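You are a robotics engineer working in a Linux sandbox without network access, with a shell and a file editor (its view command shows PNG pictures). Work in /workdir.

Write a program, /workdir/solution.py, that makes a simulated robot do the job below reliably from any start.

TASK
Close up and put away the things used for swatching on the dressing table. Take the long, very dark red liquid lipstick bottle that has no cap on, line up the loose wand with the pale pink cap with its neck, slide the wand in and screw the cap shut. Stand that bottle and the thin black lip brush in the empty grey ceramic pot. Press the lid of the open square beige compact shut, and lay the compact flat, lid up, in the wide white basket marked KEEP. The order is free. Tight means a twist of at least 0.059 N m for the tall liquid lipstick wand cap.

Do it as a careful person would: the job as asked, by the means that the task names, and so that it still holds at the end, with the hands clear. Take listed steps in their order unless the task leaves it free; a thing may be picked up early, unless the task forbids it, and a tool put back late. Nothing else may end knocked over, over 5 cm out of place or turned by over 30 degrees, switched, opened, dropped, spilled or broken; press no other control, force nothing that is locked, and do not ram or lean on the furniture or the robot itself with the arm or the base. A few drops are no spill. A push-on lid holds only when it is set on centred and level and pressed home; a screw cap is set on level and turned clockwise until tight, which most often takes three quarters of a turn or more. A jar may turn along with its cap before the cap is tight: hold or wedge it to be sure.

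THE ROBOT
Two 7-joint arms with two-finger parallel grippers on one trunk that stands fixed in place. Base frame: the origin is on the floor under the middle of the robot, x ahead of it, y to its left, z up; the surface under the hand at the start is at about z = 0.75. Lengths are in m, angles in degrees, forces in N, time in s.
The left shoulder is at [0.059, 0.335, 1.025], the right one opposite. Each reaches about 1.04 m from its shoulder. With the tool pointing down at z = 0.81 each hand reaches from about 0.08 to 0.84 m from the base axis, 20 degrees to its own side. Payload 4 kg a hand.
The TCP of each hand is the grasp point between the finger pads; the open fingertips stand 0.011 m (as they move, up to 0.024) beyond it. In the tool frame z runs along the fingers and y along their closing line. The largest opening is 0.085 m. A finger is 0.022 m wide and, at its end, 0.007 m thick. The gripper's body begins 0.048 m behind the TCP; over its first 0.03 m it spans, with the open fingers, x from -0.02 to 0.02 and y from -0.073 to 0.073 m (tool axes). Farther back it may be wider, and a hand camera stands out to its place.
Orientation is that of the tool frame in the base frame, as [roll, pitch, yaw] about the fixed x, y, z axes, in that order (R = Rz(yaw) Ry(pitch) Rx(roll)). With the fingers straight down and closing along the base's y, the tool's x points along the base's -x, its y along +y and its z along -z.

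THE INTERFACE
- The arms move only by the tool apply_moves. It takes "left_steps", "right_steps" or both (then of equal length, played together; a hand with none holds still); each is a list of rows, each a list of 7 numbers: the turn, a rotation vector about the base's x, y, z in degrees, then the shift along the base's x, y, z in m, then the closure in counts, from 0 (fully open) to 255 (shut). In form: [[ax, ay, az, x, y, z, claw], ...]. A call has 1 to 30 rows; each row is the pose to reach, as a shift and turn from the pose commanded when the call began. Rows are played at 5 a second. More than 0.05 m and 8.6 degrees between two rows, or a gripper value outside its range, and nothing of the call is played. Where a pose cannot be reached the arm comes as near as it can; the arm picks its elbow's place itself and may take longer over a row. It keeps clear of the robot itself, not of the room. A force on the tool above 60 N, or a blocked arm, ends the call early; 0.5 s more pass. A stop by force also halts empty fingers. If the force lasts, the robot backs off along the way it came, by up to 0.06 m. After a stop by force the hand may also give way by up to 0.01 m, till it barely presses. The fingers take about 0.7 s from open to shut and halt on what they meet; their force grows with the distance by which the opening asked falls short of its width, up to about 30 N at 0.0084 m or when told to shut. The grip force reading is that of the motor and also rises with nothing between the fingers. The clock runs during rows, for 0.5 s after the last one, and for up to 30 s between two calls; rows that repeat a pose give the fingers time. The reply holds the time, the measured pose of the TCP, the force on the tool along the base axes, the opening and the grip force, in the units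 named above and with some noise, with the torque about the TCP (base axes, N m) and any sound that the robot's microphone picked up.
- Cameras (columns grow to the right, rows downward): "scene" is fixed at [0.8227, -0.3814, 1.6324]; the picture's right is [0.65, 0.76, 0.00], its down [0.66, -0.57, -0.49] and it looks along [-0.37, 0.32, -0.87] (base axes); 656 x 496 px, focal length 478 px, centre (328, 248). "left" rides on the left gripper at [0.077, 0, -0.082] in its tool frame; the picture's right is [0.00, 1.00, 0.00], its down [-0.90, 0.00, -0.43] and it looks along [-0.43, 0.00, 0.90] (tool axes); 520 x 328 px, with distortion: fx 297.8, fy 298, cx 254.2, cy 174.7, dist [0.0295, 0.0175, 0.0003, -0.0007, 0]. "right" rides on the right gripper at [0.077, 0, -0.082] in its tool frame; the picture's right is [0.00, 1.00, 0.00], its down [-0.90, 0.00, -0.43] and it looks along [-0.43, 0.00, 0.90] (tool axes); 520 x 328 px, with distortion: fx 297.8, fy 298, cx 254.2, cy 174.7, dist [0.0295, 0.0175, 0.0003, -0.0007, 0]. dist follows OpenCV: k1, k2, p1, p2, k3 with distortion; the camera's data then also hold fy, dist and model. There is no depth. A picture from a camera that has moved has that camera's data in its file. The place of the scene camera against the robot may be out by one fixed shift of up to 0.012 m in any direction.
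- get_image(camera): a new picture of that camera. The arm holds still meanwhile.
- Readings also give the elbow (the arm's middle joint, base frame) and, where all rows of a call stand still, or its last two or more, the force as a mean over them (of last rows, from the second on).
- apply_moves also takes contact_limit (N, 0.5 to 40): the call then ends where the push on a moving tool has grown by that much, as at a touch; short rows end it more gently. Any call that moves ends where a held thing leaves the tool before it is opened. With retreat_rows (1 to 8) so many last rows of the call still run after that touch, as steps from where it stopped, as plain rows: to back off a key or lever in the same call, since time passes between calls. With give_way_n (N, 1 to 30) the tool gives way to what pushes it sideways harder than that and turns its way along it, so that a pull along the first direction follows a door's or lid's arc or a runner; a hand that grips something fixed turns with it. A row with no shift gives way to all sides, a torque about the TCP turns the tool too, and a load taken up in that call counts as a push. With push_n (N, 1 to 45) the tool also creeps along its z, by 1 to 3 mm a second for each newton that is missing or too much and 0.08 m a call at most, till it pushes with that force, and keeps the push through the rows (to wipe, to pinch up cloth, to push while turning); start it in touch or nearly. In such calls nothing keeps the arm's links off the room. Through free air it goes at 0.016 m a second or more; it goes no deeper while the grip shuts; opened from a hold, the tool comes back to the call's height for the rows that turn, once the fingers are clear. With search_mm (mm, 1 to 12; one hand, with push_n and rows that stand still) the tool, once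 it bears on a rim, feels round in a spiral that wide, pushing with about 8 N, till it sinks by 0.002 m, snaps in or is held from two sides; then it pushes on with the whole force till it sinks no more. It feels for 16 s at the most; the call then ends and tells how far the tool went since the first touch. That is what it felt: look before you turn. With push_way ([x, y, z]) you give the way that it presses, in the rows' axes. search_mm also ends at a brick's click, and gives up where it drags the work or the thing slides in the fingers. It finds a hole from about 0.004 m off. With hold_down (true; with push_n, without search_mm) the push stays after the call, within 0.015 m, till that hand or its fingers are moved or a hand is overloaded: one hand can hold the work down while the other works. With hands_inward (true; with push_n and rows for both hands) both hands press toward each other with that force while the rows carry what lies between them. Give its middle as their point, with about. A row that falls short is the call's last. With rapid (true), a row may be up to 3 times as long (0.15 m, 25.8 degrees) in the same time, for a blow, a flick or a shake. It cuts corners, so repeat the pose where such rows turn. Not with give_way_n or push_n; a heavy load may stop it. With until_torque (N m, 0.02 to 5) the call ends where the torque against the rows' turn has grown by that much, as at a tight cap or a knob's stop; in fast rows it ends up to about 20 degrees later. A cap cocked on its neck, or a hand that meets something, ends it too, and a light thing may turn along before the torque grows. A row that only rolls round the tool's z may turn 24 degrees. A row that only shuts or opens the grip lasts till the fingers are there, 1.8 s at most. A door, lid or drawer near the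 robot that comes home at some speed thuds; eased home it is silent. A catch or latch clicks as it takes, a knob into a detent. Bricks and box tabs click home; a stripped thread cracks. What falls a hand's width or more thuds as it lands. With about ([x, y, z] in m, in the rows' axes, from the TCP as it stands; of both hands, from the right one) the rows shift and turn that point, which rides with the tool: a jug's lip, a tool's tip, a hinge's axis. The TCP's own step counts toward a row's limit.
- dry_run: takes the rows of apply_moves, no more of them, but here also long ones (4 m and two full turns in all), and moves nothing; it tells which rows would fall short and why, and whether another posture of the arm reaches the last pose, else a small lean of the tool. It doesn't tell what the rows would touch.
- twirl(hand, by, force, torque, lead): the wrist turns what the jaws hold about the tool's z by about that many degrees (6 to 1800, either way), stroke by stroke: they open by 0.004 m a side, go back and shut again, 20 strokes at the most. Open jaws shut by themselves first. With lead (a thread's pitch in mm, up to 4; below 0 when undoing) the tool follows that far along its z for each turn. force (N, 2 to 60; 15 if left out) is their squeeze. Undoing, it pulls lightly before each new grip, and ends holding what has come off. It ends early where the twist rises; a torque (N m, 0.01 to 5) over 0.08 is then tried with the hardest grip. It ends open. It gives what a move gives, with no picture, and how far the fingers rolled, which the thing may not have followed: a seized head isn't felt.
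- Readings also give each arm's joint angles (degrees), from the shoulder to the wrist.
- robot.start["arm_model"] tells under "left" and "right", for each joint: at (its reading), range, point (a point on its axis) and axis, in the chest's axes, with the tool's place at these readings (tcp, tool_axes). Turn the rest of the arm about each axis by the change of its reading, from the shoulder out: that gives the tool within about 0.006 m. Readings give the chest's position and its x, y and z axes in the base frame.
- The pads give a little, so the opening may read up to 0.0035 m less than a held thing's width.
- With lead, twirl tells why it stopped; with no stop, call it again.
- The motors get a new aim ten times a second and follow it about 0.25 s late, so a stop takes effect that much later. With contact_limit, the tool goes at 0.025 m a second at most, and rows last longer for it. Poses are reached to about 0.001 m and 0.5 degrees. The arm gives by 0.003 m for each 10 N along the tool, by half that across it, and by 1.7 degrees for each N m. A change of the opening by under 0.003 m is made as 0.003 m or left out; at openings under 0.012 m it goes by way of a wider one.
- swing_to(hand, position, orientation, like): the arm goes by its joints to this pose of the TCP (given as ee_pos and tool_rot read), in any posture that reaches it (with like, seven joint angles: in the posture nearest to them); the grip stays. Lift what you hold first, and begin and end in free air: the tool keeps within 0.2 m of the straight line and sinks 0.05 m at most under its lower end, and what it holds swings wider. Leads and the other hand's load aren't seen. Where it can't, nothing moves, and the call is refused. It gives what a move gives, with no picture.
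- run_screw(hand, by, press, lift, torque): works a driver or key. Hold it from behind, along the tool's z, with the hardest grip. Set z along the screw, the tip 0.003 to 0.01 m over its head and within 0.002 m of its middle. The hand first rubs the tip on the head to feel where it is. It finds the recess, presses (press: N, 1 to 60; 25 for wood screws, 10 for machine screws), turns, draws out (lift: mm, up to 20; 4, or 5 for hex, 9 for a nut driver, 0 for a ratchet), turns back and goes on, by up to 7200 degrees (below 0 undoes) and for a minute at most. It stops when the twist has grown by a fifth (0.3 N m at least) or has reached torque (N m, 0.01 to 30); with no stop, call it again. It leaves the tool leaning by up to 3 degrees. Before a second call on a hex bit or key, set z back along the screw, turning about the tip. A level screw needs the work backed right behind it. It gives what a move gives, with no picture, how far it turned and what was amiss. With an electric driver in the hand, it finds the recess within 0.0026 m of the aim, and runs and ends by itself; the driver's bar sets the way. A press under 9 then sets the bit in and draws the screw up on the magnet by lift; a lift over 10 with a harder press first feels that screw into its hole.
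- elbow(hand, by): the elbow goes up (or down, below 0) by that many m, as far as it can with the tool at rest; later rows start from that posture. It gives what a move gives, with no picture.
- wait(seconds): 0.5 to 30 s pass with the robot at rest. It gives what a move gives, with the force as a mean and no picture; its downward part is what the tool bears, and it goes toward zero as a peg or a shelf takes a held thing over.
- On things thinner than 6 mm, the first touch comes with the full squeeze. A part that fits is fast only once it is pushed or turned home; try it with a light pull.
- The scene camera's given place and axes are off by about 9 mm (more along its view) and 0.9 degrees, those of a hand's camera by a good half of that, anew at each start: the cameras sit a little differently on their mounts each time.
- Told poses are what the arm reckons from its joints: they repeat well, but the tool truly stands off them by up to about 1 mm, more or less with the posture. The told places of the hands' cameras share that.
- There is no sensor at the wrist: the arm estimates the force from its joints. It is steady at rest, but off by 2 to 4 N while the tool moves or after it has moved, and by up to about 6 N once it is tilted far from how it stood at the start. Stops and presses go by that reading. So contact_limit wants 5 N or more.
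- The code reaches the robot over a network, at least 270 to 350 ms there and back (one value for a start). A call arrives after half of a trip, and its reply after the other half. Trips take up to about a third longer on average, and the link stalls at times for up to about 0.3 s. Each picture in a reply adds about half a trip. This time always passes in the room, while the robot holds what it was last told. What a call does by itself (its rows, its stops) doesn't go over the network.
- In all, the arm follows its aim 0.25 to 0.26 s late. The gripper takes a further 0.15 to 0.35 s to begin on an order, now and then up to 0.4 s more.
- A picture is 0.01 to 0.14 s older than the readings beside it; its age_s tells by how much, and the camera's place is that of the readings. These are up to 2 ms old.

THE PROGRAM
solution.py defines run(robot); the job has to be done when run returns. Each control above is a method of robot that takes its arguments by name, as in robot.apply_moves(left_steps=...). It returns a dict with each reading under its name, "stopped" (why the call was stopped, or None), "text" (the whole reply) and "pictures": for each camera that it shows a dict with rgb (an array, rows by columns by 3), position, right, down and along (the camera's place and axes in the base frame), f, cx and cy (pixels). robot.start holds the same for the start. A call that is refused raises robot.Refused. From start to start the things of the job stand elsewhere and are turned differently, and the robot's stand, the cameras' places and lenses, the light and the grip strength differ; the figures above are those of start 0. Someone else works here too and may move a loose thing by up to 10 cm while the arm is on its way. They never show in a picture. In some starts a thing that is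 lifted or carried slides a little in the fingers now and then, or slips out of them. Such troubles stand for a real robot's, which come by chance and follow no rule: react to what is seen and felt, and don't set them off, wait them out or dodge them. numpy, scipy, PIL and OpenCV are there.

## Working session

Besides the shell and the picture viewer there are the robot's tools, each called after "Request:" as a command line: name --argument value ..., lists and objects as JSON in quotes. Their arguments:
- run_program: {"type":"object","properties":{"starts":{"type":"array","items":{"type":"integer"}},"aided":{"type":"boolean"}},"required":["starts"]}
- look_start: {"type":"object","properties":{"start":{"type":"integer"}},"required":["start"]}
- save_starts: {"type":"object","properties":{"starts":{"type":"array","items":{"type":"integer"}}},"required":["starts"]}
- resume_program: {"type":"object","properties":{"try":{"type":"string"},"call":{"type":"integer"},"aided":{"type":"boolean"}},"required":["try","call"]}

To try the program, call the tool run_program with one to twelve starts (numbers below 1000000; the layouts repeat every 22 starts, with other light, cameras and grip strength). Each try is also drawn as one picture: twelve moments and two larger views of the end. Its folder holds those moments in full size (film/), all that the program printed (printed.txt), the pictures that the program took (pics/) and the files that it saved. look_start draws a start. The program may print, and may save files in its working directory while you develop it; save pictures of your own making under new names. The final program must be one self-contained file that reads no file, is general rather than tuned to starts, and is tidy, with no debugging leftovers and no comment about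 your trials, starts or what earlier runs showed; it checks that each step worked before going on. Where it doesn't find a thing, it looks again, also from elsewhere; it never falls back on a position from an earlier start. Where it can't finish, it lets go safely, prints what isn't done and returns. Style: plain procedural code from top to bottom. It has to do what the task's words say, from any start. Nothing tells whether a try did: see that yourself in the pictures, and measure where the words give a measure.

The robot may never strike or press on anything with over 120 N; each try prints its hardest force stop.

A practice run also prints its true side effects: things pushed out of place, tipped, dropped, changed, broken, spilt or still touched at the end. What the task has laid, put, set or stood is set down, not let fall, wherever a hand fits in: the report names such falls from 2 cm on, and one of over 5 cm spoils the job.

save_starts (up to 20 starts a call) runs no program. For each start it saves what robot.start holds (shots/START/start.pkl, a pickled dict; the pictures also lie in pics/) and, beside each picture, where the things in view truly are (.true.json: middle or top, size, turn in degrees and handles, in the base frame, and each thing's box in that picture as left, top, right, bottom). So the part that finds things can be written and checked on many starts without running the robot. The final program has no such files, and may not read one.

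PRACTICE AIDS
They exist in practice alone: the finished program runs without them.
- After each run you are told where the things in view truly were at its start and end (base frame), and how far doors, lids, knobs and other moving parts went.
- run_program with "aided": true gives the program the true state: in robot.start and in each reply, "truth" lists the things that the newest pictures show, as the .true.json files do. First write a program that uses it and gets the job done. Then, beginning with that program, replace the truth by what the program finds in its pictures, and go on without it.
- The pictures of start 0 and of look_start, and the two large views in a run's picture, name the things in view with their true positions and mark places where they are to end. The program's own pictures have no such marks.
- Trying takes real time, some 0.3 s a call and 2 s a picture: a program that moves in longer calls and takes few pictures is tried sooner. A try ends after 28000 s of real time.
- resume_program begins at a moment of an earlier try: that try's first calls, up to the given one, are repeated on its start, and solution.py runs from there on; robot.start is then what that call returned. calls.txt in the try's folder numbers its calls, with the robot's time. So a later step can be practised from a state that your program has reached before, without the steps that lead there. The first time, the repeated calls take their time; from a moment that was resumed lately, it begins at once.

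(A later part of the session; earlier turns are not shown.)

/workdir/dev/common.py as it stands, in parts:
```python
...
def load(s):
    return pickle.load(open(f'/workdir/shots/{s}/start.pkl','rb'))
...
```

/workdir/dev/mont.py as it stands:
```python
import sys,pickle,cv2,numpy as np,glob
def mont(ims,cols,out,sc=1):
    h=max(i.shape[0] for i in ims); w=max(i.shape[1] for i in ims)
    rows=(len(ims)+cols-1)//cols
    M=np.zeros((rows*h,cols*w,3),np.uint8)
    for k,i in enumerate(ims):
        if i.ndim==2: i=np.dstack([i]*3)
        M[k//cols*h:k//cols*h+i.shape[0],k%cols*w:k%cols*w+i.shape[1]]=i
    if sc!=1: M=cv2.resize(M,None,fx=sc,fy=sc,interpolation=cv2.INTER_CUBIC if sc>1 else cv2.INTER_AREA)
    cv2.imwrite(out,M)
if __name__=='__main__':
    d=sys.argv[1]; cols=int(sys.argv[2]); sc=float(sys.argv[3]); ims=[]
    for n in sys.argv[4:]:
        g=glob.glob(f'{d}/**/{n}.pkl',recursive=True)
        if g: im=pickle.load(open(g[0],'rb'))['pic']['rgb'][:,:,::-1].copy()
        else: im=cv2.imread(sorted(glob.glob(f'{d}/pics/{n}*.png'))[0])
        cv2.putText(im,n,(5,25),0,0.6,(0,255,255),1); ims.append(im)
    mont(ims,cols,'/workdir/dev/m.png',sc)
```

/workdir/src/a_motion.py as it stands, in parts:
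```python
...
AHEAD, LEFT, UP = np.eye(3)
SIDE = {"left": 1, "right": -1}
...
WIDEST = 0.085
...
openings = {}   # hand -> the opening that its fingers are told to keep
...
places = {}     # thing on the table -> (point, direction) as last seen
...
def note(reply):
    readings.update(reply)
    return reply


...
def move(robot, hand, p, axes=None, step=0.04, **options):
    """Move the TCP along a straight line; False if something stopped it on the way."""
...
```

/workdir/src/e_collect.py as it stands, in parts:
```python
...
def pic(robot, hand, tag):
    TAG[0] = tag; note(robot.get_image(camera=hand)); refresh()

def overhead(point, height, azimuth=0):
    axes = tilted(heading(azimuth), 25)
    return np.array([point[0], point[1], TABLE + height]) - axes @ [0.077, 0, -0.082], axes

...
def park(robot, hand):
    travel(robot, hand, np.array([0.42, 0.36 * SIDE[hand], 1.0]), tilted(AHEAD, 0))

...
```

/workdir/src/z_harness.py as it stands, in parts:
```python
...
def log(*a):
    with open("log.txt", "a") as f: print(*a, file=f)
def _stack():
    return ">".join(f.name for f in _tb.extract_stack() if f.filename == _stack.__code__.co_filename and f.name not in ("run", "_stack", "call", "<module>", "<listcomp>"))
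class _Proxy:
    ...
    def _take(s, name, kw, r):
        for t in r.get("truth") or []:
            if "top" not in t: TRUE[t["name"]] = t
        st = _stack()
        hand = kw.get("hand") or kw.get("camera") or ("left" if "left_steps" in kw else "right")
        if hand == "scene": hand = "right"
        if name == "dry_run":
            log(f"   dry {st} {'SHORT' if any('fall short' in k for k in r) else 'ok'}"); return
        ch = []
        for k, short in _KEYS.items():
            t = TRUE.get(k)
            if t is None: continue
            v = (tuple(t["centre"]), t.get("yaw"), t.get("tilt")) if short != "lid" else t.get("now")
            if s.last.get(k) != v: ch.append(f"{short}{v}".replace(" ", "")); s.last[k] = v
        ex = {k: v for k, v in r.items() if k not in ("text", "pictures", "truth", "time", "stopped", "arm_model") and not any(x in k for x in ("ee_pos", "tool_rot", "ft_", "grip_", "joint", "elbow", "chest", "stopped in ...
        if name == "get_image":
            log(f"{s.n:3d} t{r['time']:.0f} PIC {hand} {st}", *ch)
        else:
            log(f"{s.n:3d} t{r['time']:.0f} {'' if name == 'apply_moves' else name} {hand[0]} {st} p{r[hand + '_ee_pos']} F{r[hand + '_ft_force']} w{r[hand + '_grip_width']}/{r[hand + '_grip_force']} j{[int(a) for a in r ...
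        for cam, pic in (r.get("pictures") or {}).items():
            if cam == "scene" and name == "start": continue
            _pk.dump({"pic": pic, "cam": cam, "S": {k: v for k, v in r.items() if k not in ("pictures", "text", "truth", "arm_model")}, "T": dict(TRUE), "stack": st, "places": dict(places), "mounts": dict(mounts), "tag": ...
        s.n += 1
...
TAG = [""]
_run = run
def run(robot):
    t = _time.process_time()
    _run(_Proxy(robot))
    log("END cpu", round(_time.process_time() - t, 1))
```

Request:
run_program --starts '[0,18]' --aided true

```text
start 0: the program crashed; ended at 7 s after 3 calls; force stops 0; side effects: none; picture: runs/010_start0/film.png
truly, at the start (base frame, m): lip brush middle [0.403, -0.23, 0.753], turned -90.0 degrees; brush pot top [0.732, -0.295, 0.754], turned 94.0 degrees; tall liquid lipstick middle [0.434, 0.1, 0.758], turned -90.0 degrees; blush compact lid middle [0.584, 0.017, 0.793], turned to 80.0 degrees (shut 0.0, open 135.0); blush compact middle [0.553, 0.01, 0.754], turned -78.0 degrees; keep basket top [0.698, 0.1, 0.752], turned -90.0 degrees; tall liquid lipstick wand cap middle [0.485, 0.24, 0.758], turned -90.0 degrees; brush pot middle [0.732, -0.295, 0.792], turned 94.0 degrees; cooler door middle [0.787, -0.365, 0.88], turned to 0.0 degrees (shut 0.0, open 115.0); round liquid lipstick middle [0.645, 0.399, 0.758], turned -139.0 degrees; round liquid lipstick wand cap middle [0.66, 0.382, 0.758], turned -139.0 degrees; keep basket middle [0.698, 0.1, 0.778], turned -90.0 degrees; lipstick carton flap middle [0.659, 0.498, 0.832], turned to -0.0 degrees (shut 0.0, open 170.0); lipstick carton flap middle [0.685, 0.5, 0.832], turned to -0.0 degrees (shut 0.0, open 170.0); lipstick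 carton middle [0.659, 0.498, 0.792], turned -86.0 degrees; clear-topped lipstick cap middle [0.649, 0.52, 0.803], turned -86.0 degrees
truly, at the end (base frame, m): lip brush middle [0.403, -0.23, 0.753], turned -90.0 degrees; brush pot top [0.732, -0.295, 0.754], turned 94.0 degrees; tall liquid lipstick middle [0.434, 0.1, 0.758], turned -90.0 degrees; blush compact lid middle [0.584, 0.017, 0.793], turned to 80.0 degrees (shut 0.0, open 135.0); blush compact middle [0.553, 0.01, 0.754], turned -78.0 degrees; keep basket top [0.698, 0.1, 0.752], turned -90.0 degrees; brush pot middle [0.732, -0.295, 0.792], turned 94.0 degrees; keep basket middle [0.698, 0.1, 0.778], turned -90.0 degrees; cooler door middle [0.787, -0.365, 0.88], turned to 0.0 degrees (shut 0.0, open 115.0); tall liquid lipstick wand cap middle [0.485, 0.24, 0.758], turned -90.0 degrees; parcel scale tare button middle [0.829, -0.08, 0.769], slid to -0.0 (shut 0.0, open 0.002); swatch tile middle [0.785, 0.293, 0.753], turned 0.0 degrees; round liquid lipstick wand cap middle [0.66, 0.382, 0.758], turned -139.0 degrees; desk calendar middle [0.87, -0.205, 0.785], turned -90.0 degrees; round liquid lipstick middle [0.645, 0.399, 0.758], turned -139.0 degrees; lipstick carton flap middle [0.659, 0.498, 0.832], turned to -0.0 degrees (shut 0.0, open 170.0)
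truly, parts that move: blush compact lid turns from 0 (shut) to 135 (open) degrees: 80 at the start, 80 to 80 on the way, 80 at the end; cooler door turns from 0 (shut) to 115 (open) degrees: 0 at the start, 0 to 0 on the way, 0 at the end; lipstick carton flap turns from 0 (shut) to 170 (open) degrees: -0 at the start, -0 to -0 on the way, -0 at the end; lipstick carton flap turns from 0 (shut) to 170 (open) degrees: -0 at the start, -0 to -0 on the way, -0 at the end; parcel scale tare button slides from 0 (shut) to 2 (open) mm: -0 at the start, -0 to -0 on the way, -0 at the end; lipstick carton flap turns from 0 (shut) to 170 (open) degrees: -0 at the start, -0 to -0 on the way, -0 at the end
Traceback (most recent call last):
  File "solution.py", line 374, in run
    _run(_Proxy(robot))
    ~~~~^^^^^^^^^^^^^^^
  File "solution.py", line 267, in run
    move(robot, hand, *overhead([0.68, 0.17 * SIDE[hand] - 0.03], 0.45)); pic(robot, hand, "far")
                                                                          ~~~^^^^^^^^^^^^^^^^^^^^
  File "solution.py", line 225, in pic
    TAG[0] = tag; note(robot.get_image(camera=hand)); refresh()
                       ~~~~~~~~~~~~~~~^^^^^^^^^^^^^
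  File "solution.py", line 368, in call
    r = getattr(s._r, name)(**kw); s._take(name, kw, r); return r
                                   ~~~~~~~^^^^^^^^^^^^^
  File "solution.py", line 359, in _take
    log(f"{s.n:3d} t{r['time']:.0f} PIC {hand} {st}", *ch)
                     ~^^^^^^^^
KeyError: 'time'

start 18: the program crashed; ended at 7 s after 3 calls; force stops 0; side effects: none; picture: runs/010_start18/film.png
truly, at the start (base frame, m): lip brush middle [0.453, -0.18, 0.753], turned -90.0 degrees; brush pot top [0.745, -0.066, 0.754], turned -172.0 degrees; tall liquid lipstick middle [0.484, 0.15, 0.758], turned -90.0 degrees; blush compact lid middle [0.621, -0.139, 0.793], turned to 80.0 degrees (shut 0.0, open 135.0); blush compact middle [0.649, -0.124, 0.754], turned 118.0 degrees; keep basket top [0.738, 0.139, 0.752], turned 82.0 degrees; tall liquid lipstick wand cap middle [0.535, 0.29, 0.758], turned -90.0 degrees; keep basket middle [0.738, 0.139, 0.778], turned 82.0 degrees; brush pot middle [0.745, -0.066, 0.792], turned -172.0 degrees; round liquid lipstick wand cap middle [0.71, 0.432, 0.758], turned -139.0 degrees; round liquid lipstick middle [0.695, 0.449, 0.758], turned -139.0 degrees
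truly, at the end (base frame, m): lip brush middle [0.453, -0.18, 0.753], turned -90.0 degrees; brush pot top [0.745, -0.066, 0.754], turned -172.0 degrees; tall liquid lipstick middle [0.484, 0.15, 0.758], turned -90.0 degrees; blush compact lid middle [0.621, -0.139, 0.793], turned to 80.0 degrees (shut 0.0, open 135.0); blush compact middle [0.649, -0.124, 0.754], turned 118.0 degrees; keep basket top [0.738, 0.139, 0.752], turned 82.0 degrees; keep basket middle [0.738, 0.139, 0.778], turned 82.0 degrees; brush pot middle [0.745, -0.066, 0.792], turned -172.0 degrees; tall liquid lipstick wand cap middle [0.535, 0.29, 0.758], turned -90.0 degrees; parcel scale tare button middle [0.879, -0.03, 0.769], slid to -0.0 (shut 0.0, open 0.002); swatch tile middle [0.835, 0.343, 0.753], turned 0.0 degrees; round liquid lipstick wand cap middle [0.71, 0.432, 0.758], turned -139.0 degrees
truly, parts that move: blush compact lid turns from 0 (shut) to 135 (open) degrees: 80 at the start, 80 to 80 on the way, 80 at the end; parcel scale tare button slides from 0 (shut) to 2 (open) mm: -0 at the start, -0 to -0 on the way, -0 at the end
Traceback (most recent call last):
  File "solution.py", line 374, in run
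    _run(_Proxy(robot))
    ~~~~^^^^^^^^^^^^^^^
  File "solution.py", line 267, in run
    move(robot, hand, *overhead([0.68, 0.17 * SIDE[hand] - 0.03], 0.45)); pic(robot, hand, "far")
                                                                          ~~~^^^^^^^^^^^^^^^^^^^^
  File "solution.py", line 225, in pic
    TAG[0] = tag; note(robot.get_image(camera=hand)); refresh()
                       ~~~~~~~~~~~~~~~^^^^^^^^^^^^^
  File "solution.py", line 368, in call
    r = getattr(s._r, name)(**kw); s._take(name, kw, r); return r
                                   ~~~~~~~^^^^^^^^^^^^^
  File "solution.py", line 359, in _take
    log(f"{s.n:3d} t{r['time']:.0f} PIC {hand} {st}", *ch)
                     ~^^^^^^^^
KeyError: 'time'
```

```bash
cd /workdir/src; python3 - <<'EOF'
s=open('z_harness.py').read()
s=s.replace("""log(f"{s.n:3d} t{r['time']:.0f} PIC {hand} {st}", *ch)""","""log(f"{s.n:3d} PIC {hand} {st} {TAG[0]}", *ch)""")
s=s.replace('''"S": {k: v for k, v in r.items() if''','''"S": {k: v for k, v in {**readings, **r}.items() if''')
open('z_harness.py','w').write(s)
EOF
cat a_motion.py e_collect.py z_harness.py > ../solution.py
```

```text
(no output)
```

Request:
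run_program --starts '[0]' --aided true

```text
start 0: the program ran to its end; ended at 182 s after 106 calls; force stops 0; side effects: none; picture: runs/011_start0/film.png
truly, at the start (base frame, m): lip brush middle [0.403, -0.23, 0.753], turned -90.0 degrees; brush pot top [0.732, -0.295, 0.754], turned 94.0 degrees; tall liquid lipstick middle [0.434, 0.1, 0.758], turned -90.0 degrees; blush compact lid middle [0.584, 0.017, 0.793], turned to 80.0 degrees (shut 0.0, open 135.0); blush compact middle [0.553, 0.01, 0.754], turned -78.0 degrees; keep basket top [0.698, 0.1, 0.752], turned -90.0 degrees; tall liquid lipstick wand cap middle [0.485, 0.24, 0.758], turned -90.0 degrees; brush pot middle [0.732, -0.295, 0.792], turned 94.0 degrees; cooler door middle [0.787, -0.365, 0.88], turned to 0.0 degrees (shut 0.0, open 115.0); round liquid lipstick middle [0.645, 0.399, 0.758], turned -139.0 degrees; round liquid lipstick wand cap middle [0.66, 0.382, 0.758], turned -139.0 degrees; keep basket middle [0.698, 0.1, 0.778], turned -90.0 degrees; lipstick carton flap middle [0.659, 0.498, 0.832], turned to -0.0 degrees (shut 0.0, open 170.0); lipstick carton flap middle [0.685, 0.5, 0.832], turned to -0.0 degrees (shut 0.0, open 170.0); lipstick carton middle [0.659, 0.498, 0.792], turned -86.0 degrees; clear-topped lipstick cap middle [0.649, 0.52, 0.803], turned -86.0 degrees
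truly, at the end (base frame, m): lip brush middle [0.748, -0.289, 0.823], turned 77.0 degrees; brush pot top [0.732, -0.295, 0.754], turned 94.0 degrees; tall liquid lipstick middle [0.472, 0.149, 0.759], turned -62.0 degrees; blush compact lid middle [0.68, 0.14, 0.764], turned to -0.0 degrees (shut 0.0, open 135.0); blush compact middle [0.68, 0.14, 0.757], turned -90.0 degrees; keep basket top [0.698, 0.1, 0.752], turned -90.0 degrees; cooler door middle [0.787, -0.365, 0.88], turned to -0.0 degrees (shut 0.0, open 115.0); brush pot middle [0.732, -0.295, 0.792], turned 94.0 degrees; tall liquid lipstick wand cap middle [0.485, 0.24, 0.758], turned -90.0 degrees; desk calendar middle [0.87, -0.205, 0.785], turned -90.0 degrees; lipstick carton flap middle [0.659, 0.498, 0.832], turned to -0.0 degrees (shut 0.0, open 170.0); cosmetics cooler middle [0.905, -0.365, 0.875], turned -90.0 degrees; round liquid lipstick middle [0.645, 0.399, 0.758], turned -139.0 degrees; lipstick carton flap middle [0.685, 0.5, 0.832], turned to -0.0 degrees (shut 0.0, open 170.0); lipstick carton middle [0.659, 0.498, 0.792], turned -86.0 degrees; clear-topped lipstick cap middle [0.649, 0.539, 0.803], turned -86.0 degrees
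truly, parts that move: blush compact lid turns from 0 (shut) to 135 (open) degrees: 80 at the start, -0 to 80 on the way, -0 at the end; cooler door turns from 0 (shut) to 115 (open) degrees: 0 at the start, 0 to 0 on the way, -0 at the end; lipstick carton flap turns from 0 (shut) to 170 (open) degrees: -0 at the start, -0 to -0 on the way, -0 at the end; lipstick carton flap turns from 0 (shut) to 170 (open) degrees: -0 at the start, -0 to -0 on the way, -0 at the end; parcel scale tare button slides from 0 (shut) to 2 (open) mm: -0 at the start, -0 to -0 on the way, -0 at the end; lipstick carton flap turns from 0 (shut) to 170 (open) degrees: -0 at the start, -0 to -0 on the way, -0 at the end
```

```bash
cd /workdir/runs; d=$(ls -d * | tail -1); cut -c1-230 $d/log.txt
```

```text
  0 t0 start r __init__>_take p[0.5123,-0.1818,0.9874] F[0.0,0.0,0.0] w0.0851/0.1 j[-10,32,-46,83,24,74,141]   bot((0.434,0.1,0.758),-90.0,90) wand((0.485,0.24,0.758),-90.0,90) brush((0.403,-0.23,0.753),-90.0,90) pot((0.732,-0.295
  1 t5  l move>_take p[0.6207,0.155,1.0827] F[0.3,0.6,1.0] w0.0851/0.1 j[24,23,4,73,5,63,6]  
  2 t7  l move>_take p[0.6451,0.1395,1.0933] F[-0.1,-0.9,1.1] w0.0851/0.0 j[29,25,11,70,4,60,-21]  
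  3 PIC left pic>_take far
  4 t10  l move>_take p[0.4143,0.1705,1.023] F[0.4,-0.2,1.7] w0.0/24.0 j[42,-1,7,118,20,43,-47]  
  5 PIC left pic>_take near
  6 t12  l park>travel>move>_take p[0.4201,0.3605,0.9997] F[1.0,-0.8,1.1] w0.0/23.7 j[20,10,30,104,-5,65,11]  
  7 t17  r move>_take p[0.6241,-0.1977,1.0763] F[-0.8,-0.4,-1.3] w0.0851/0.1 j[9,23,-10,76,11,61,5]  
  8 t19  r move>_take p[0.6448,-0.2001,1.0929] F[-0.7,0.1,0.0] w0.0851/0.1 j[13,22,-3,75,10,58,-20]  
  9 PIC right pic>_take far
 10 t22  r move>_take p[0.4145,-0.1706,1.024] F[1.3,0.9,0.6] w0.0/21.7 j[25,0,-9,117,19,44,-46]  
 11 PIC right pic>_take near
 12 t24  r park>travel>move>_take p[0.4203,-0.36,0.9994] F[-0.4,1.1,-0.2] w0.0/22.0 j[3,10,9,104,-1,65,6]  
 13 t28  l travel>move>_take p[0.4976,0.0103,0.9027] F[0.3,-0.9,2.1] w0.0/24.2 j[64,31,27,102,5,31,-47]  
 14 PIC left pic>_take top open compact
 15 t32  l travel>move>_take p[0.6055,0.0209,0.8808] F[0.2,1.1,1.8] w0.0/24.2 j[25,51,-9,56,7,72,44]  
 16 t33  l travel>move>_take p[0.6048,0.0212,0.8697] F[0.3,-0.1,1.9] w0.0/23.9 j[25,52,-9,58,7,70,44]  
 17 PIC left pic>_take hover open compact
 18 t34  l travel>shift>move>_take p[0.6041,0.0216,0.8797] F[0.4,-0.3,0.7] w0.0/24.3 j[25,51,-9,57,7,71,44]  
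 19 t35  l travel>move>_take p[0.6048,0.0206,0.8797] F[0.3,-0.3,1.0] w0.0/24.2 j[25,51,-9,57,7,71,44]  
 20 t36  l travel>move>_take p[0.6049,0.0209,0.8403] F[0.5,0.1,1.1] w0.0/24.1 j[25,54,-8,59,7,67,43]  
 21 t38  l move>_take p[0.5887,0.0176,0.8417] F[0.9,0.6,1.4] w0.0/24.4 j[26,52,-9,63,8,64,42]   lid77.4
 22 t40  l move>_take p[0.5736,0.0144,0.8368] F[1.3,0.2,1.3] w0.0/24.2 j[26,51,-9,67,7,62,41]   lid63.3
 23 t41  l move>_take p[0.5607,0.0114,0.831] F[1.2,-0.1,1.1] w0.0/24.0 j[28,50,-9,69,8,60,40]   lid50.5
 24 t43  l move>_take p[0.5495,0.009,0.8204] F[-0.3,-0.8,1.3] w0.0/24.3 j[28,50,-8,72,8,58,39]   lid35.7
 25 t44  l move>_take p[0.541,0.0078,0.8078] F[0.8,-1.2,1.1] w0.0/24.2 j[29,50,-7,75,6,55,39]   lid20.3
 26 t46  l move>_take p[0.5381,0.0064,0.7973] F[0.5,-0.7,1.1] w0.0/24.2 j[30,50,-7,76,7,53,39]   lid9.1
 27 t48  l shift>move>_take p[0.5386,0.0063,0.7889] F[-0.8,0.2,2.4] w0.0/20.2 j[30,51,-7,76,7,52,39] STOP:stopped in row 8 (left hand): the force on the tool changed  {'heard': 'click'} lid-0.0
 28 t50  l travel>shift>move>_take p[0.5377,0.0072,0.8797] F[0.4,-0.1,1.3] w0.0/23.9 j[29,44,-8,71,6,64,39]  
 29 t53  l travel>move>_take p[0.4986,0.0093,0.903] F[0.4,0.7,1.8] w0.0/24.1 j[63,30,26,102,6,30,-48]  
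 30 PIC left pic>_take top compact
 31 t56  l grab>travel>move>_take p[0.5524,0.0107,0.881] F[0.5,0.8,1.4] w0.0829/0.0 j[40,45,14,69,-11,66,-37]  
 32 t57  l grab>travel>move>_take p[0.5537,0.0092,0.8267] F[0.3,-0.3,2.8] w0.0829/0.1 j[39,49,13,71,-11,59,-36]  
 33 PIC left grab>pic>_take hover compact
 34 t59  l grab>move>_take p[0.5531,0.0105,0.7743] F[0.5,-0.9,1.7] w0.0829/0.1 j[39,53,12,74,-12,53,-35]  
 35 t61  l grab>move>_take p[0.5525,0.0099,0.7692] F[1.1,-0.2,1.8] w0.0829/0.3 j[39,54,12,74,-12,52,-36]  
 36 t63  l grab>set_fingers>_take p[0.5527,0.0099,0.7692] F[1.2,-0.3,1.5] w0.0679/30.2 j[39,54,12,74,-12,52,-36]  {'right_mean force': [-0.12, -0.22, -1.48]} cmp((0.554,0.01,0.754),-78.0,0)
 37 t64  l grab>shift>move>_take p[0.5526,0.01,0.7992] F[1.4,-0.8,-0.5] w0.0679/29.6 j[39,51,13,73,-12,56,-37]   cmp((0.554,0.01,0.784),-78.0,0)
 38 PIC left grab>pic>_take held compact
 39 t66  l travel>shift>move>_take p[0.5521,0.0102,0.8448] F[1.4,0.8,-0.4] w0.0679/29.6 j[40,48,14,71,-12,61,-37]   cmp((0.553,0.011,0.83),-78.0,0)
 40 t68  l travel>move>_take p[0.6783,0.1393,0.845] F[0.3,-0.7,-0.2] w0.0679/29.5 j[21,56,10,53,-9,71,-11]   cmp((0.679,0.139,0.83),-90.0,1)
 41 t69  l travel>move>_take p[0.6782,0.14,0.8422] F[0.4,0.0,-0.2] w0.0679/29.6 j[21,56,11,53,-9,70,-11]   cmp((0.679,0.14,0.827),-90.0,0)
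 42 PIC left pic>_take hover basket
 43 t71  l move>_take p[0.6779,0.1406,0.7783] F[0.8,0.3,0.8] w0.0679/29.2 j[21,60,10,56,-10,63,-11]   cmp((0.679,0.141,0.763),-90.0,0)
 44 t74  l move>_take p[0.6786,0.1398,0.7719] F[1.0,0.0,1.7] w0.0679/29.4 j[21,61,10,57,-10,62,-11] STOP:stopped in row 8 (left hand): the force on the tool changed   cmp((0.68,0.14,0.757),-90.0,0)
 45 t75  l set_fingers>_take p[0.6786,0.1398,0.7718] F[0.9,0.1,0.9] w0.078/0.1 j[21,61,10,57,-10,62,-11]  {'right_mean force': [-0.13, -0.28, -1.55]}
 46 t77  l shift>move>_take p[0.678,0.1401,0.8714] F[0.4,-0.6,0.6] w0.078/0.0 j[21,54,10,51,-8,74,-12]  
 47 PIC left pic>_take laid compact
 48 t79  l travel>shift>move>_take p[0.678,0.1399,0.8803] F[0.8,-0.6,0.5] w0.0353/0.1 j[21,54,10,51,-8,75,-12]  
 49 t81  l travel>move>_take p[0.4465,0.2397,0.8802] F[0.6,-1.0,1.6] w0.0353/0.0 j[27,17,13,124,-1,24,-12]  
 50 t82  l travel>move>_take p[0.4478,0.2402,0.8354] F[0.1,0.1,1.1] w0.0347/0.1 j[25,23,12,127,-3,14,-12]  
 51 PIC left pic>_take hover wand
 52 t84  l park>travel>shift>move>_take p[0.4476,0.2402,0.8802] F[0.9,-0.5,0.9] w0.0353/0.0 j[28,17,14,124,-1,23,-13]  
 53 t86  l park>travel>move>_take p[0.4196,0.3601,1.0001] F[1.5,-1.1,0.9] w0.0353/0.1 j[9,9,17,104,-3,65,9]  
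 54 t92  r travel>move>_take p[0.439,0.0802,0.8845] F[-1.2,-1.5,-0.3] w0.0347/0.1 j[30,46,-32,74,25,66,107]  
 55 t92  r travel>move>_take p[0.4401,0.0992,0.8793] F[-1.3,-0.1,0.0] w0.0347/0.0 j[31,48,-34,71,27,67,113]  
 56 t94  r travel>move>_take p[0.4392,0.1007,0.8336] F[0.2,0.3,1.3] w0.0347/0.1 j[32,51,-32,74,28,62,111]   bot((0.439,0.107,0.759),-87.0,90)
 57 PIC right pic>_take hover bottle bot((0.472,0.149,0.759),-62.0,90)
 58 t96  r travel>shift>move>_take p[0.4398,0.1004,0.8809] F[0.5,-0.5,-1.3] w0.0/24.5 j[31,48,-34,71,27,67,113]  
 59 t101  r travel>move>_take p[0.5982,-0.2339,0.9337] F[-1.7,1.6,-1.3] w0.0/25.0 j[16,25,6,100,2,33,14]  
 60 t102  r travel>move>_take p[0.6266,-0.295,0.9429] F[0.0,1.2,-0.7] w0.0/24.2 j[11,25,10,100,-6,30,2]  
 61 PIC right pic>_take top pot
 62 t105  r travel>move>_take p[0.3967,-0.2303,0.8802] F[1.1,0.0,-0.5] w0.022/0.0 j[24,19,9,118,-4,42,-11]  
 63 t107  r travel>move>_take p[0.3975,-0.2302,0.8333] F[-0.7,1.8,0.4] w0.022/0.0 j[24,25,10,121,-7,33,-8]  
 64 PIC right pic>_take hover brush
 65 t108  r grab>travel>shift>move>_take p[0.3975,-0.2297,0.8807] F[0.3,1.2,-0.4] w0.022/0.1 j[25,19,11,118,-5,42,-10]  
 66 t109  r grab>travel>move>_take p[0.3969,-0.2306,0.8795] F[-1.2,2.1,0.9] w0.022/0.0 j[24,19,11,118,-6,42,-9]  
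 67 t111  r grab>travel>move>_take p[0.3975,-0.2294,0.8335] F[-0.7,1.0,0.1] w0.022/0.0 j[24,25,10,121,-7,34,-9]  
 68 PIC right grab>pic>_take hover brush
 69 t113  r grab>move>_take p[0.3966,-0.2295,0.7823] F[-0.7,-0.5,1.2] w0.022/0.0 j[22,32,7,124,-9,23,-6]  
 70 t115  r grab>move>_take p[0.3966,-0.2303,0.7738] F[-0.7,-0.1,1.6] w0.022/0.0 j[21,33,7,124,-10,22,-6] STOP:stopped in row 7 (right hand): the force on the tool changed 
 71 t116  r grab>move>_take p[0.3971,-0.2296,0.7754] F[-0.5,-0.8,-0.2] w0.022/0.2 j[21,33,6,124,-10,22,-6]  
 72 t117  r grab>set_fingers>_take p[0.3972,-0.2295,0.7755] F[-0.5,-0.9,-0.2] w0.0063/28.6 j[21,33,6,124,-10,22,-6]  {'right_mean force': [-0.47, -0.9, -0.17]} brush((0.403,-0.229,0.753),-90.0,90)
 73 t119  r grab>shift>move>_take p[0.3977,-0.2297,0.8055] F[0.0,0.3,-2.2] w0.0063/28.8 j[22,29,8,123,-9,28,-7]   brush((0.404,-0.229,0.783),-90.0,90)
 74 PIC right grab>pic>_take held brush brush((0.403,-0.229,0.783),-90.0,90)
 75 t122  r move>_take p[0.4661,-0.1643,0.7947] F[-1.9,-0.9,-0.5] w0.0/24.3 j[11,38,-15,106,15,37,49] STOP:stopped in row 12 (right hand): the held thing left the tool  brush((0.453,-0.171,0.753),-23.0,90)
 76 t126  r move>_take p[0.4692,-0.1608,0.7737] F[-0.3,-0.4,1.1] w0.0/23.8 j[12,41,-15,106,17,35,51] STOP:stopped in row 14 (right hand): the force on the tool change  brush((0.453,-0.171,0.753),-19.0,90)
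 77 t127  r shift>move>_take p[0.4692,-0.1606,0.7746] F[-0.6,-0.1,-0.4] w0.0/24.4 j[11,41,-15,106,17,35,51]  
 78 t129  r set_fingers>_take p[0.4692,-0.1607,0.7747] F[-0.7,0.0,-0.4] w0.0199/0.1 j[11,41,-15,106,17,35,51]  {'right_mean force': [-0.58, 0.0, -0.32]} brush((0.442,-0.169,0.753),173.0,90)
 79 t130  r shift>move>_take p[0.469,-0.1612,0.8355] F[-0.2,0.7,-0.9] w0.0199/0.0 j[9,34,-18,103,15,43,53]  
 80 PIC right pic>_take hover brush
 81 t132  r grab>travel>shift>move>_take p[0.4691,-0.1613,0.8794] F[-0.1,1.1,-3.0] w0.0227/0.1 j[8,30,-20,101,13,50,55]  
 82 t137  r grab>travel>move>_take p[0.4518,-0.1411,0.88] F[-2.5,-0.9,0.2] w0.0227/0.1 j[55,44,26,85,5,73,-86]  
 83 t139  r grab>travel>move>_take p[0.4468,-0.1339,0.8799] F[-2.0,-0.5,0.0] w0.0227/0.0 j[64,53,40,79,0,82,-126]  
 84 t141  r grab>travel>move>_take p[0.4454,-0.1353,0.8355] F[-1.8,-1.1,1.3] w0.0227/0.0 j[63,57,39,80,-2,78,-128]  
 85 PIC right grab>pic>_take hover brush
 86 t142  r grab>move>_take p[0.4465,-0.1347,0.784] F[-2.5,-0.2,0.5] w0.0227/0.1 j[63,62,37,80,-4,72,-129]  
 87 t145  r grab>move>_take p[0.4468,-0.1348,0.7753] F[-2.2,0.3,2.7] w0.0227/0.0 j[63,62,37,80,-4,72,-129] STOP:stopped in row 7 (right hand): the force on the tool changed 
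 88 t146  r grab>move>_take p[0.4455,-0.1349,0.7765] F[-1.3,-0.2,0.9] w0.0227/0.0 j[63,62,37,81,-4,71,-129]  
 89 t147  r grab>set_fingers>_take p[0.4459,-0.1355,0.777] F[-1.6,0.4,0.4] w0.0056/27.5 j[63,62,37,81,-4,71,-129]  {'right_mean force': [-1.43, 0.23, 0.59]}
 90 t149  r grab>shift>move>_take p[0.4458,-0.1348,0.8071] F[-2.3,-1.1,-2.6] w0.0056/28.0 j[63,59,38,81,-3,74,-128]   brush((0.442,-0.169,0.783),173.0,90)
 91 PIC right grab>pic>_take held brush
 92 t151  r travel>shift>move>_take p[0.4457,-0.1349,0.8801] F[-2.2,0.2,-1.5] w0.0056/28.1 j[64,53,40,79,0,81,-126]   brush((0.442,-0.169,0.856),173.0,90)
 93 t156  r travel>move>_take p[0.5569,-0.2156,0.9262] F[-2.6,-0.3,-0.4] w0.0056/27.6 j[43,33,12,98,41,53,-11]   brush((0.58,-0.228,0.893),-18.0,126)
 94 t160  r travel>move>_take p[0.632,-0.2711,0.9583] F[-2.1,0.1,0.0] w0.0056/27.5 j[30,29,5,109,77,38,59]   brush((0.652,-0.284,0.924),76.0,179)
 95 PIC right pic>_take side pot brush((0.653,-0.283,0.924),76.0,179)
 96 t162  r move>_take p[0.7024,-0.2705,0.9585] F[-1.0,0.1,0.9] w0.0056/27.1 j[25,35,4,96,71,37,70]   brush((0.723,-0.283,0.924),76.0,179)
 97 PIC right pic>_take over pot
 98 t168  r move>_take p[0.702,-0.2706,0.8726] F[-1.2,-0.6,1.1] w0.0056/27.7 j[28,44,9,100,85,32,50]   brush((0.723,-0.283,0.838),76.0,179)
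 99 t170  r move>_take p[0.7027,-0.2703,0.8622] F[-1.2,0.3,0.9] w0.0056/27.5 j[29,45,9,100,85,32,48] STOP:stopped in row 5 (right hand): the force on the tool changed  brush((0.723,-0.283,0.828),76.0,179)
100 PIC right pic>_take in pot
101 t171  r set_fingers>_take p[0.7026,-0.2703,0.8621] F[-1.4,0.3,0.0] w0.0178/0.0 j[29,45,9,100,85,32,48]  {'right_mean force': [-1.37, 0.31, 0.16]} brush((0.746,-0.287,0.824),77.0,160)
102 t174  r shift>move>_take p[0.663,-0.2466,0.9006] F[-0.6,0.6,-1.3] w0.0178/0.2 j[32,39,7,104,80,37,52]   brush((0.748,-0.289,0.823),77.0,159)
103 t175  r travel>shift>move>_take p[0.6627,-0.2466,0.9504] F[-1.1,0.6,-1.5] w0.0178/0.1 j[30,33,5,102,73,40,63]  
104 t180  r travel>move>_take p[0.6293,-0.2929,0.9627] F[-0.4,0.5,-0.3] w0.0178/0.1 j[6,23,1,98,5,32,-3]  
105 t181  r travel>move>_take p[0.6277,-0.2946,0.9625] F[0.3,0.6,-0.8] w0.0178/0.1 j[5,24,1,97,2,33,-6]  
106 PIC right pic>_take full pot
END cpu 1.2
```

```bash
cd /workdir/dev; cat > show.py <<'EOF'
import sys,pickle,glob,cv2
from mont import mont
def shots(pat,tag=None):
    for f in sorted(glob.glob(f'/workdir/runs/{pat}/**/v[0-9]*.pkl',recursive=True)):
        d=pickle.load(open(f,'rb')); d['file']=f; d['run']=f.split('/')[3]; d['id']=f.split('/')[-1][1:-4]
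        if tag is None or any(t==d['tag'] or (t.isdigit() and int(t)==int(d['id'][:3])) or (t.startswith('@') and t[1:] in d['stack']) for t in tag): yield d
if __name__=='__main__':
    ims=[]
    for d in shots(sys.argv[1],sys.argv[4:] or None):
        im=d['pic']['rgb'][:,:,::-1].copy(); cv2.putText(im,d['run'][9:]+' '+d['id']+' '+d['tag'],(5,20),0,0.6,(0,255,255),2); ims.append(im)
    mont(ims,int(sys.argv[2]),'/workdir/dev/m.png',float(sys.argv[3]))
EOF
python3 show.py '011*' 5 0.7; ls ../runs/011_start0 | head -30; du -sh ../runs/011_start0; df -h /workdir | tail -1
```

```text
calls.txt
film
film.png
log.txt
pics
printed.txt
solution.py
v000l.pkl
v000r.pkl
v003l.pkl
v005l.pkl
v009r.pkl
v011r.pkl
v014l.pkl
v017l.pkl
v030l.pkl
v033l.pkl
v038l.pkl
v042l.pkl
v047l.pkl
v051l.pkl
v057r.pkl
v061r.pkl
v064r.pkl
v068r.pkl
v074r.pkl
v080r.pkl
v085r.pkl
v091r.pkl
v095r.pkl
24M	../runs/011_start0
/dev/vda        252G  1.6G   80G   2% /
```

View /workdir/dev/m.png

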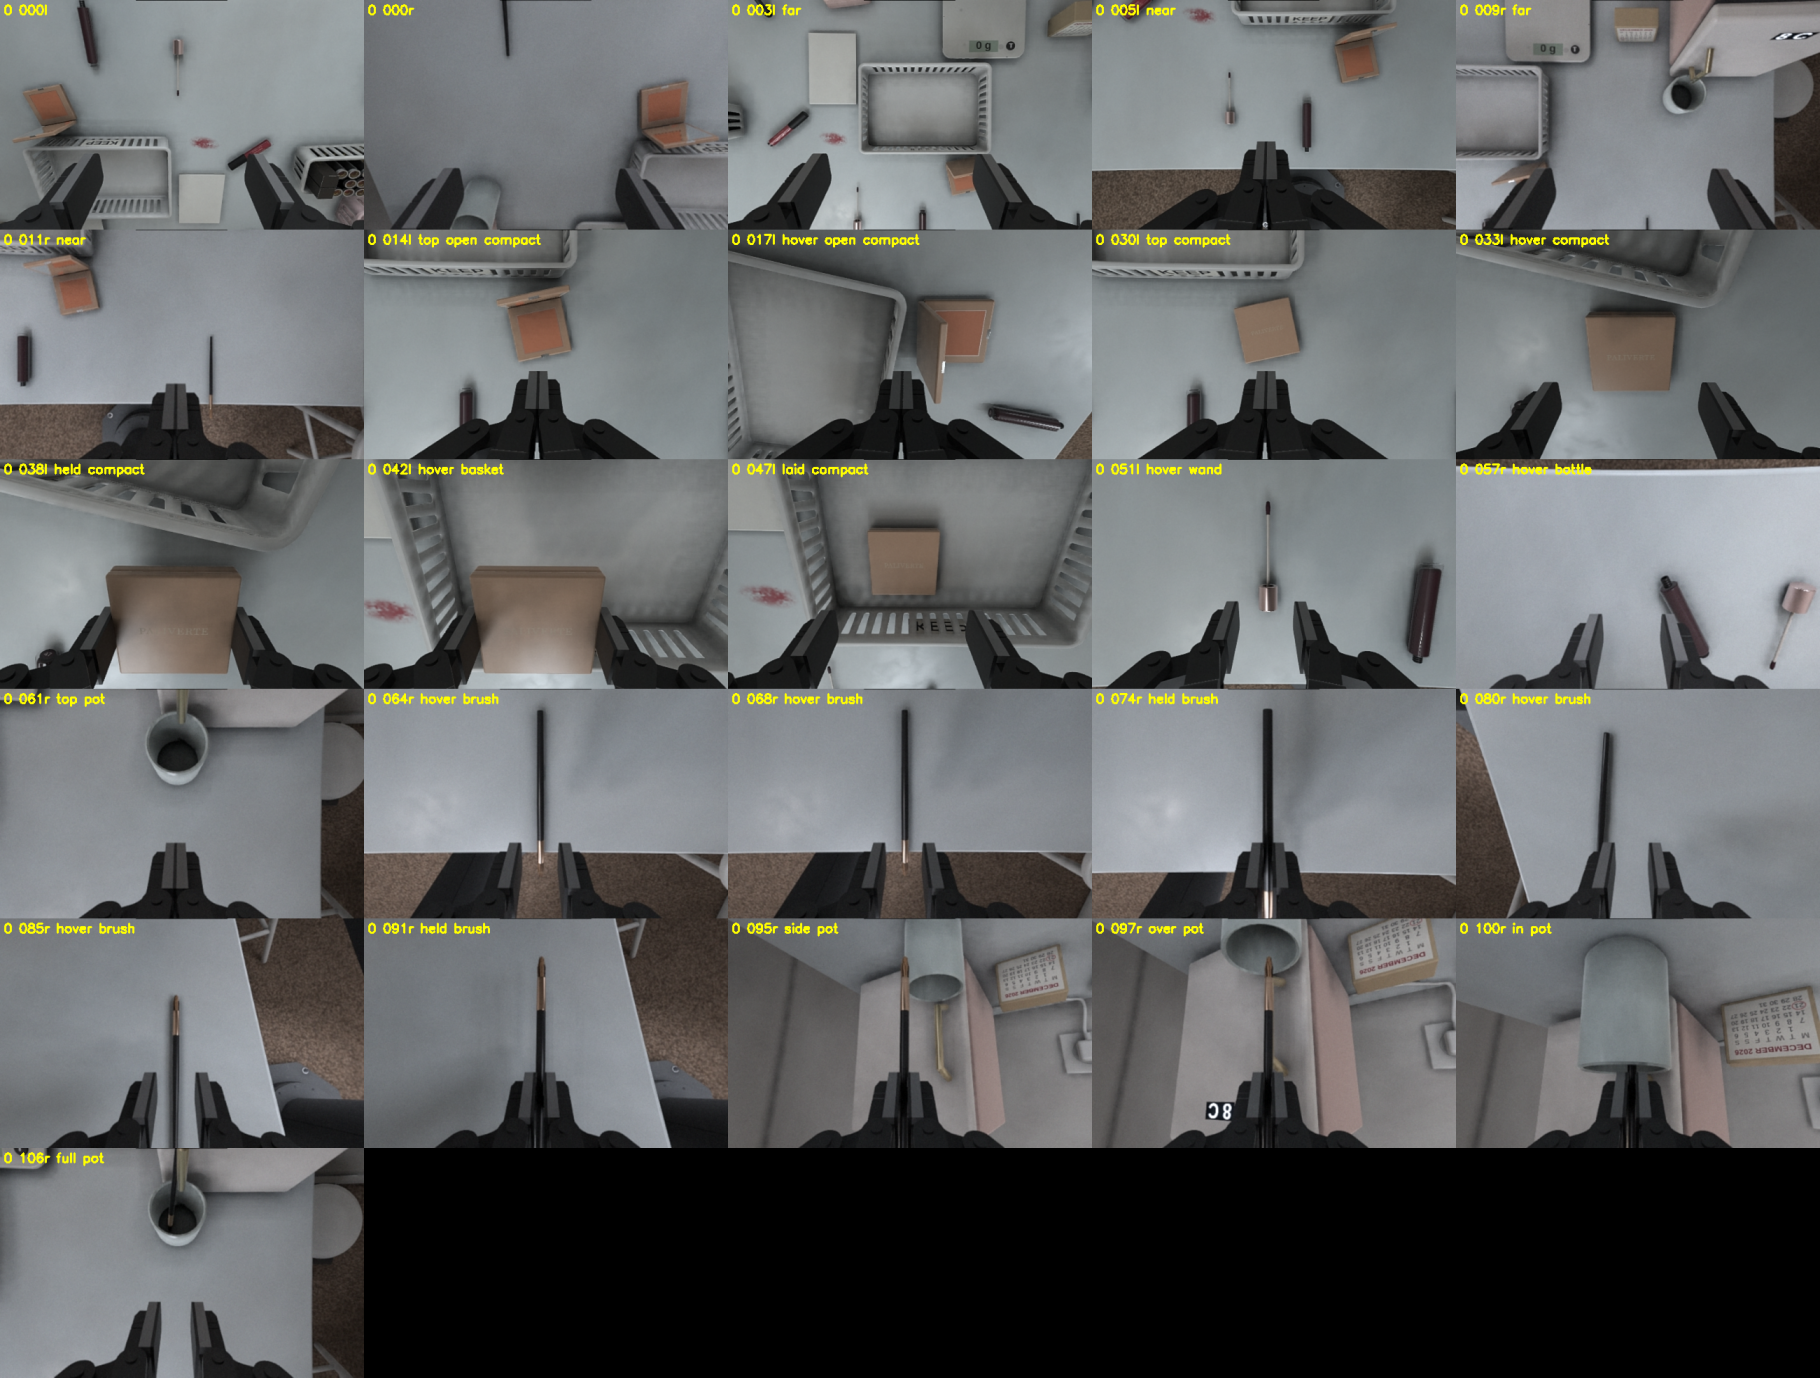

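```bash
cd /workdir/src; python3 - <<'EOF'
s=open('e_collect.py').read()
s=s[:s.index('def run(robot)')]+'''
def run(robot):
    note(robot.start); openings.update(left=WIDEST, right=WIDEST)
    for hand in SIDE:
        move(robot, hand, *overhead([0.68, 0.17 * SIDE[hand] - 0.04], 0.45)); pic(robot, hand, "far")
        move(robot, hand, *overhead([0.42, 0.15 * SIDE[hand]], 0.38)); pic(robot, hand, "near")
        if hand == "left":
            move(robot, hand, *overhead(places["open compact"][0], 0.26)); pic(robot, hand, "top open compact")
            park(robot, hand)
    move(robot, hand, *overhead(places["pot"][0] - 0.05 * AHEAD, 0.32)); pic(robot, hand, "top pot")
'''
open('e_collect2.py','w').write(s)
s=open('z_harness.py').read()
s=s.replace('("run", "_stack", "call",','("run", "_stack", "_take", "__init__", "move", "shift", "call",')
open('z_harness.py','w').write(s)
EOF
cat a_motion.py e_collect2.py z_harness.py > ../solution.py
```

```text
(no output)
```

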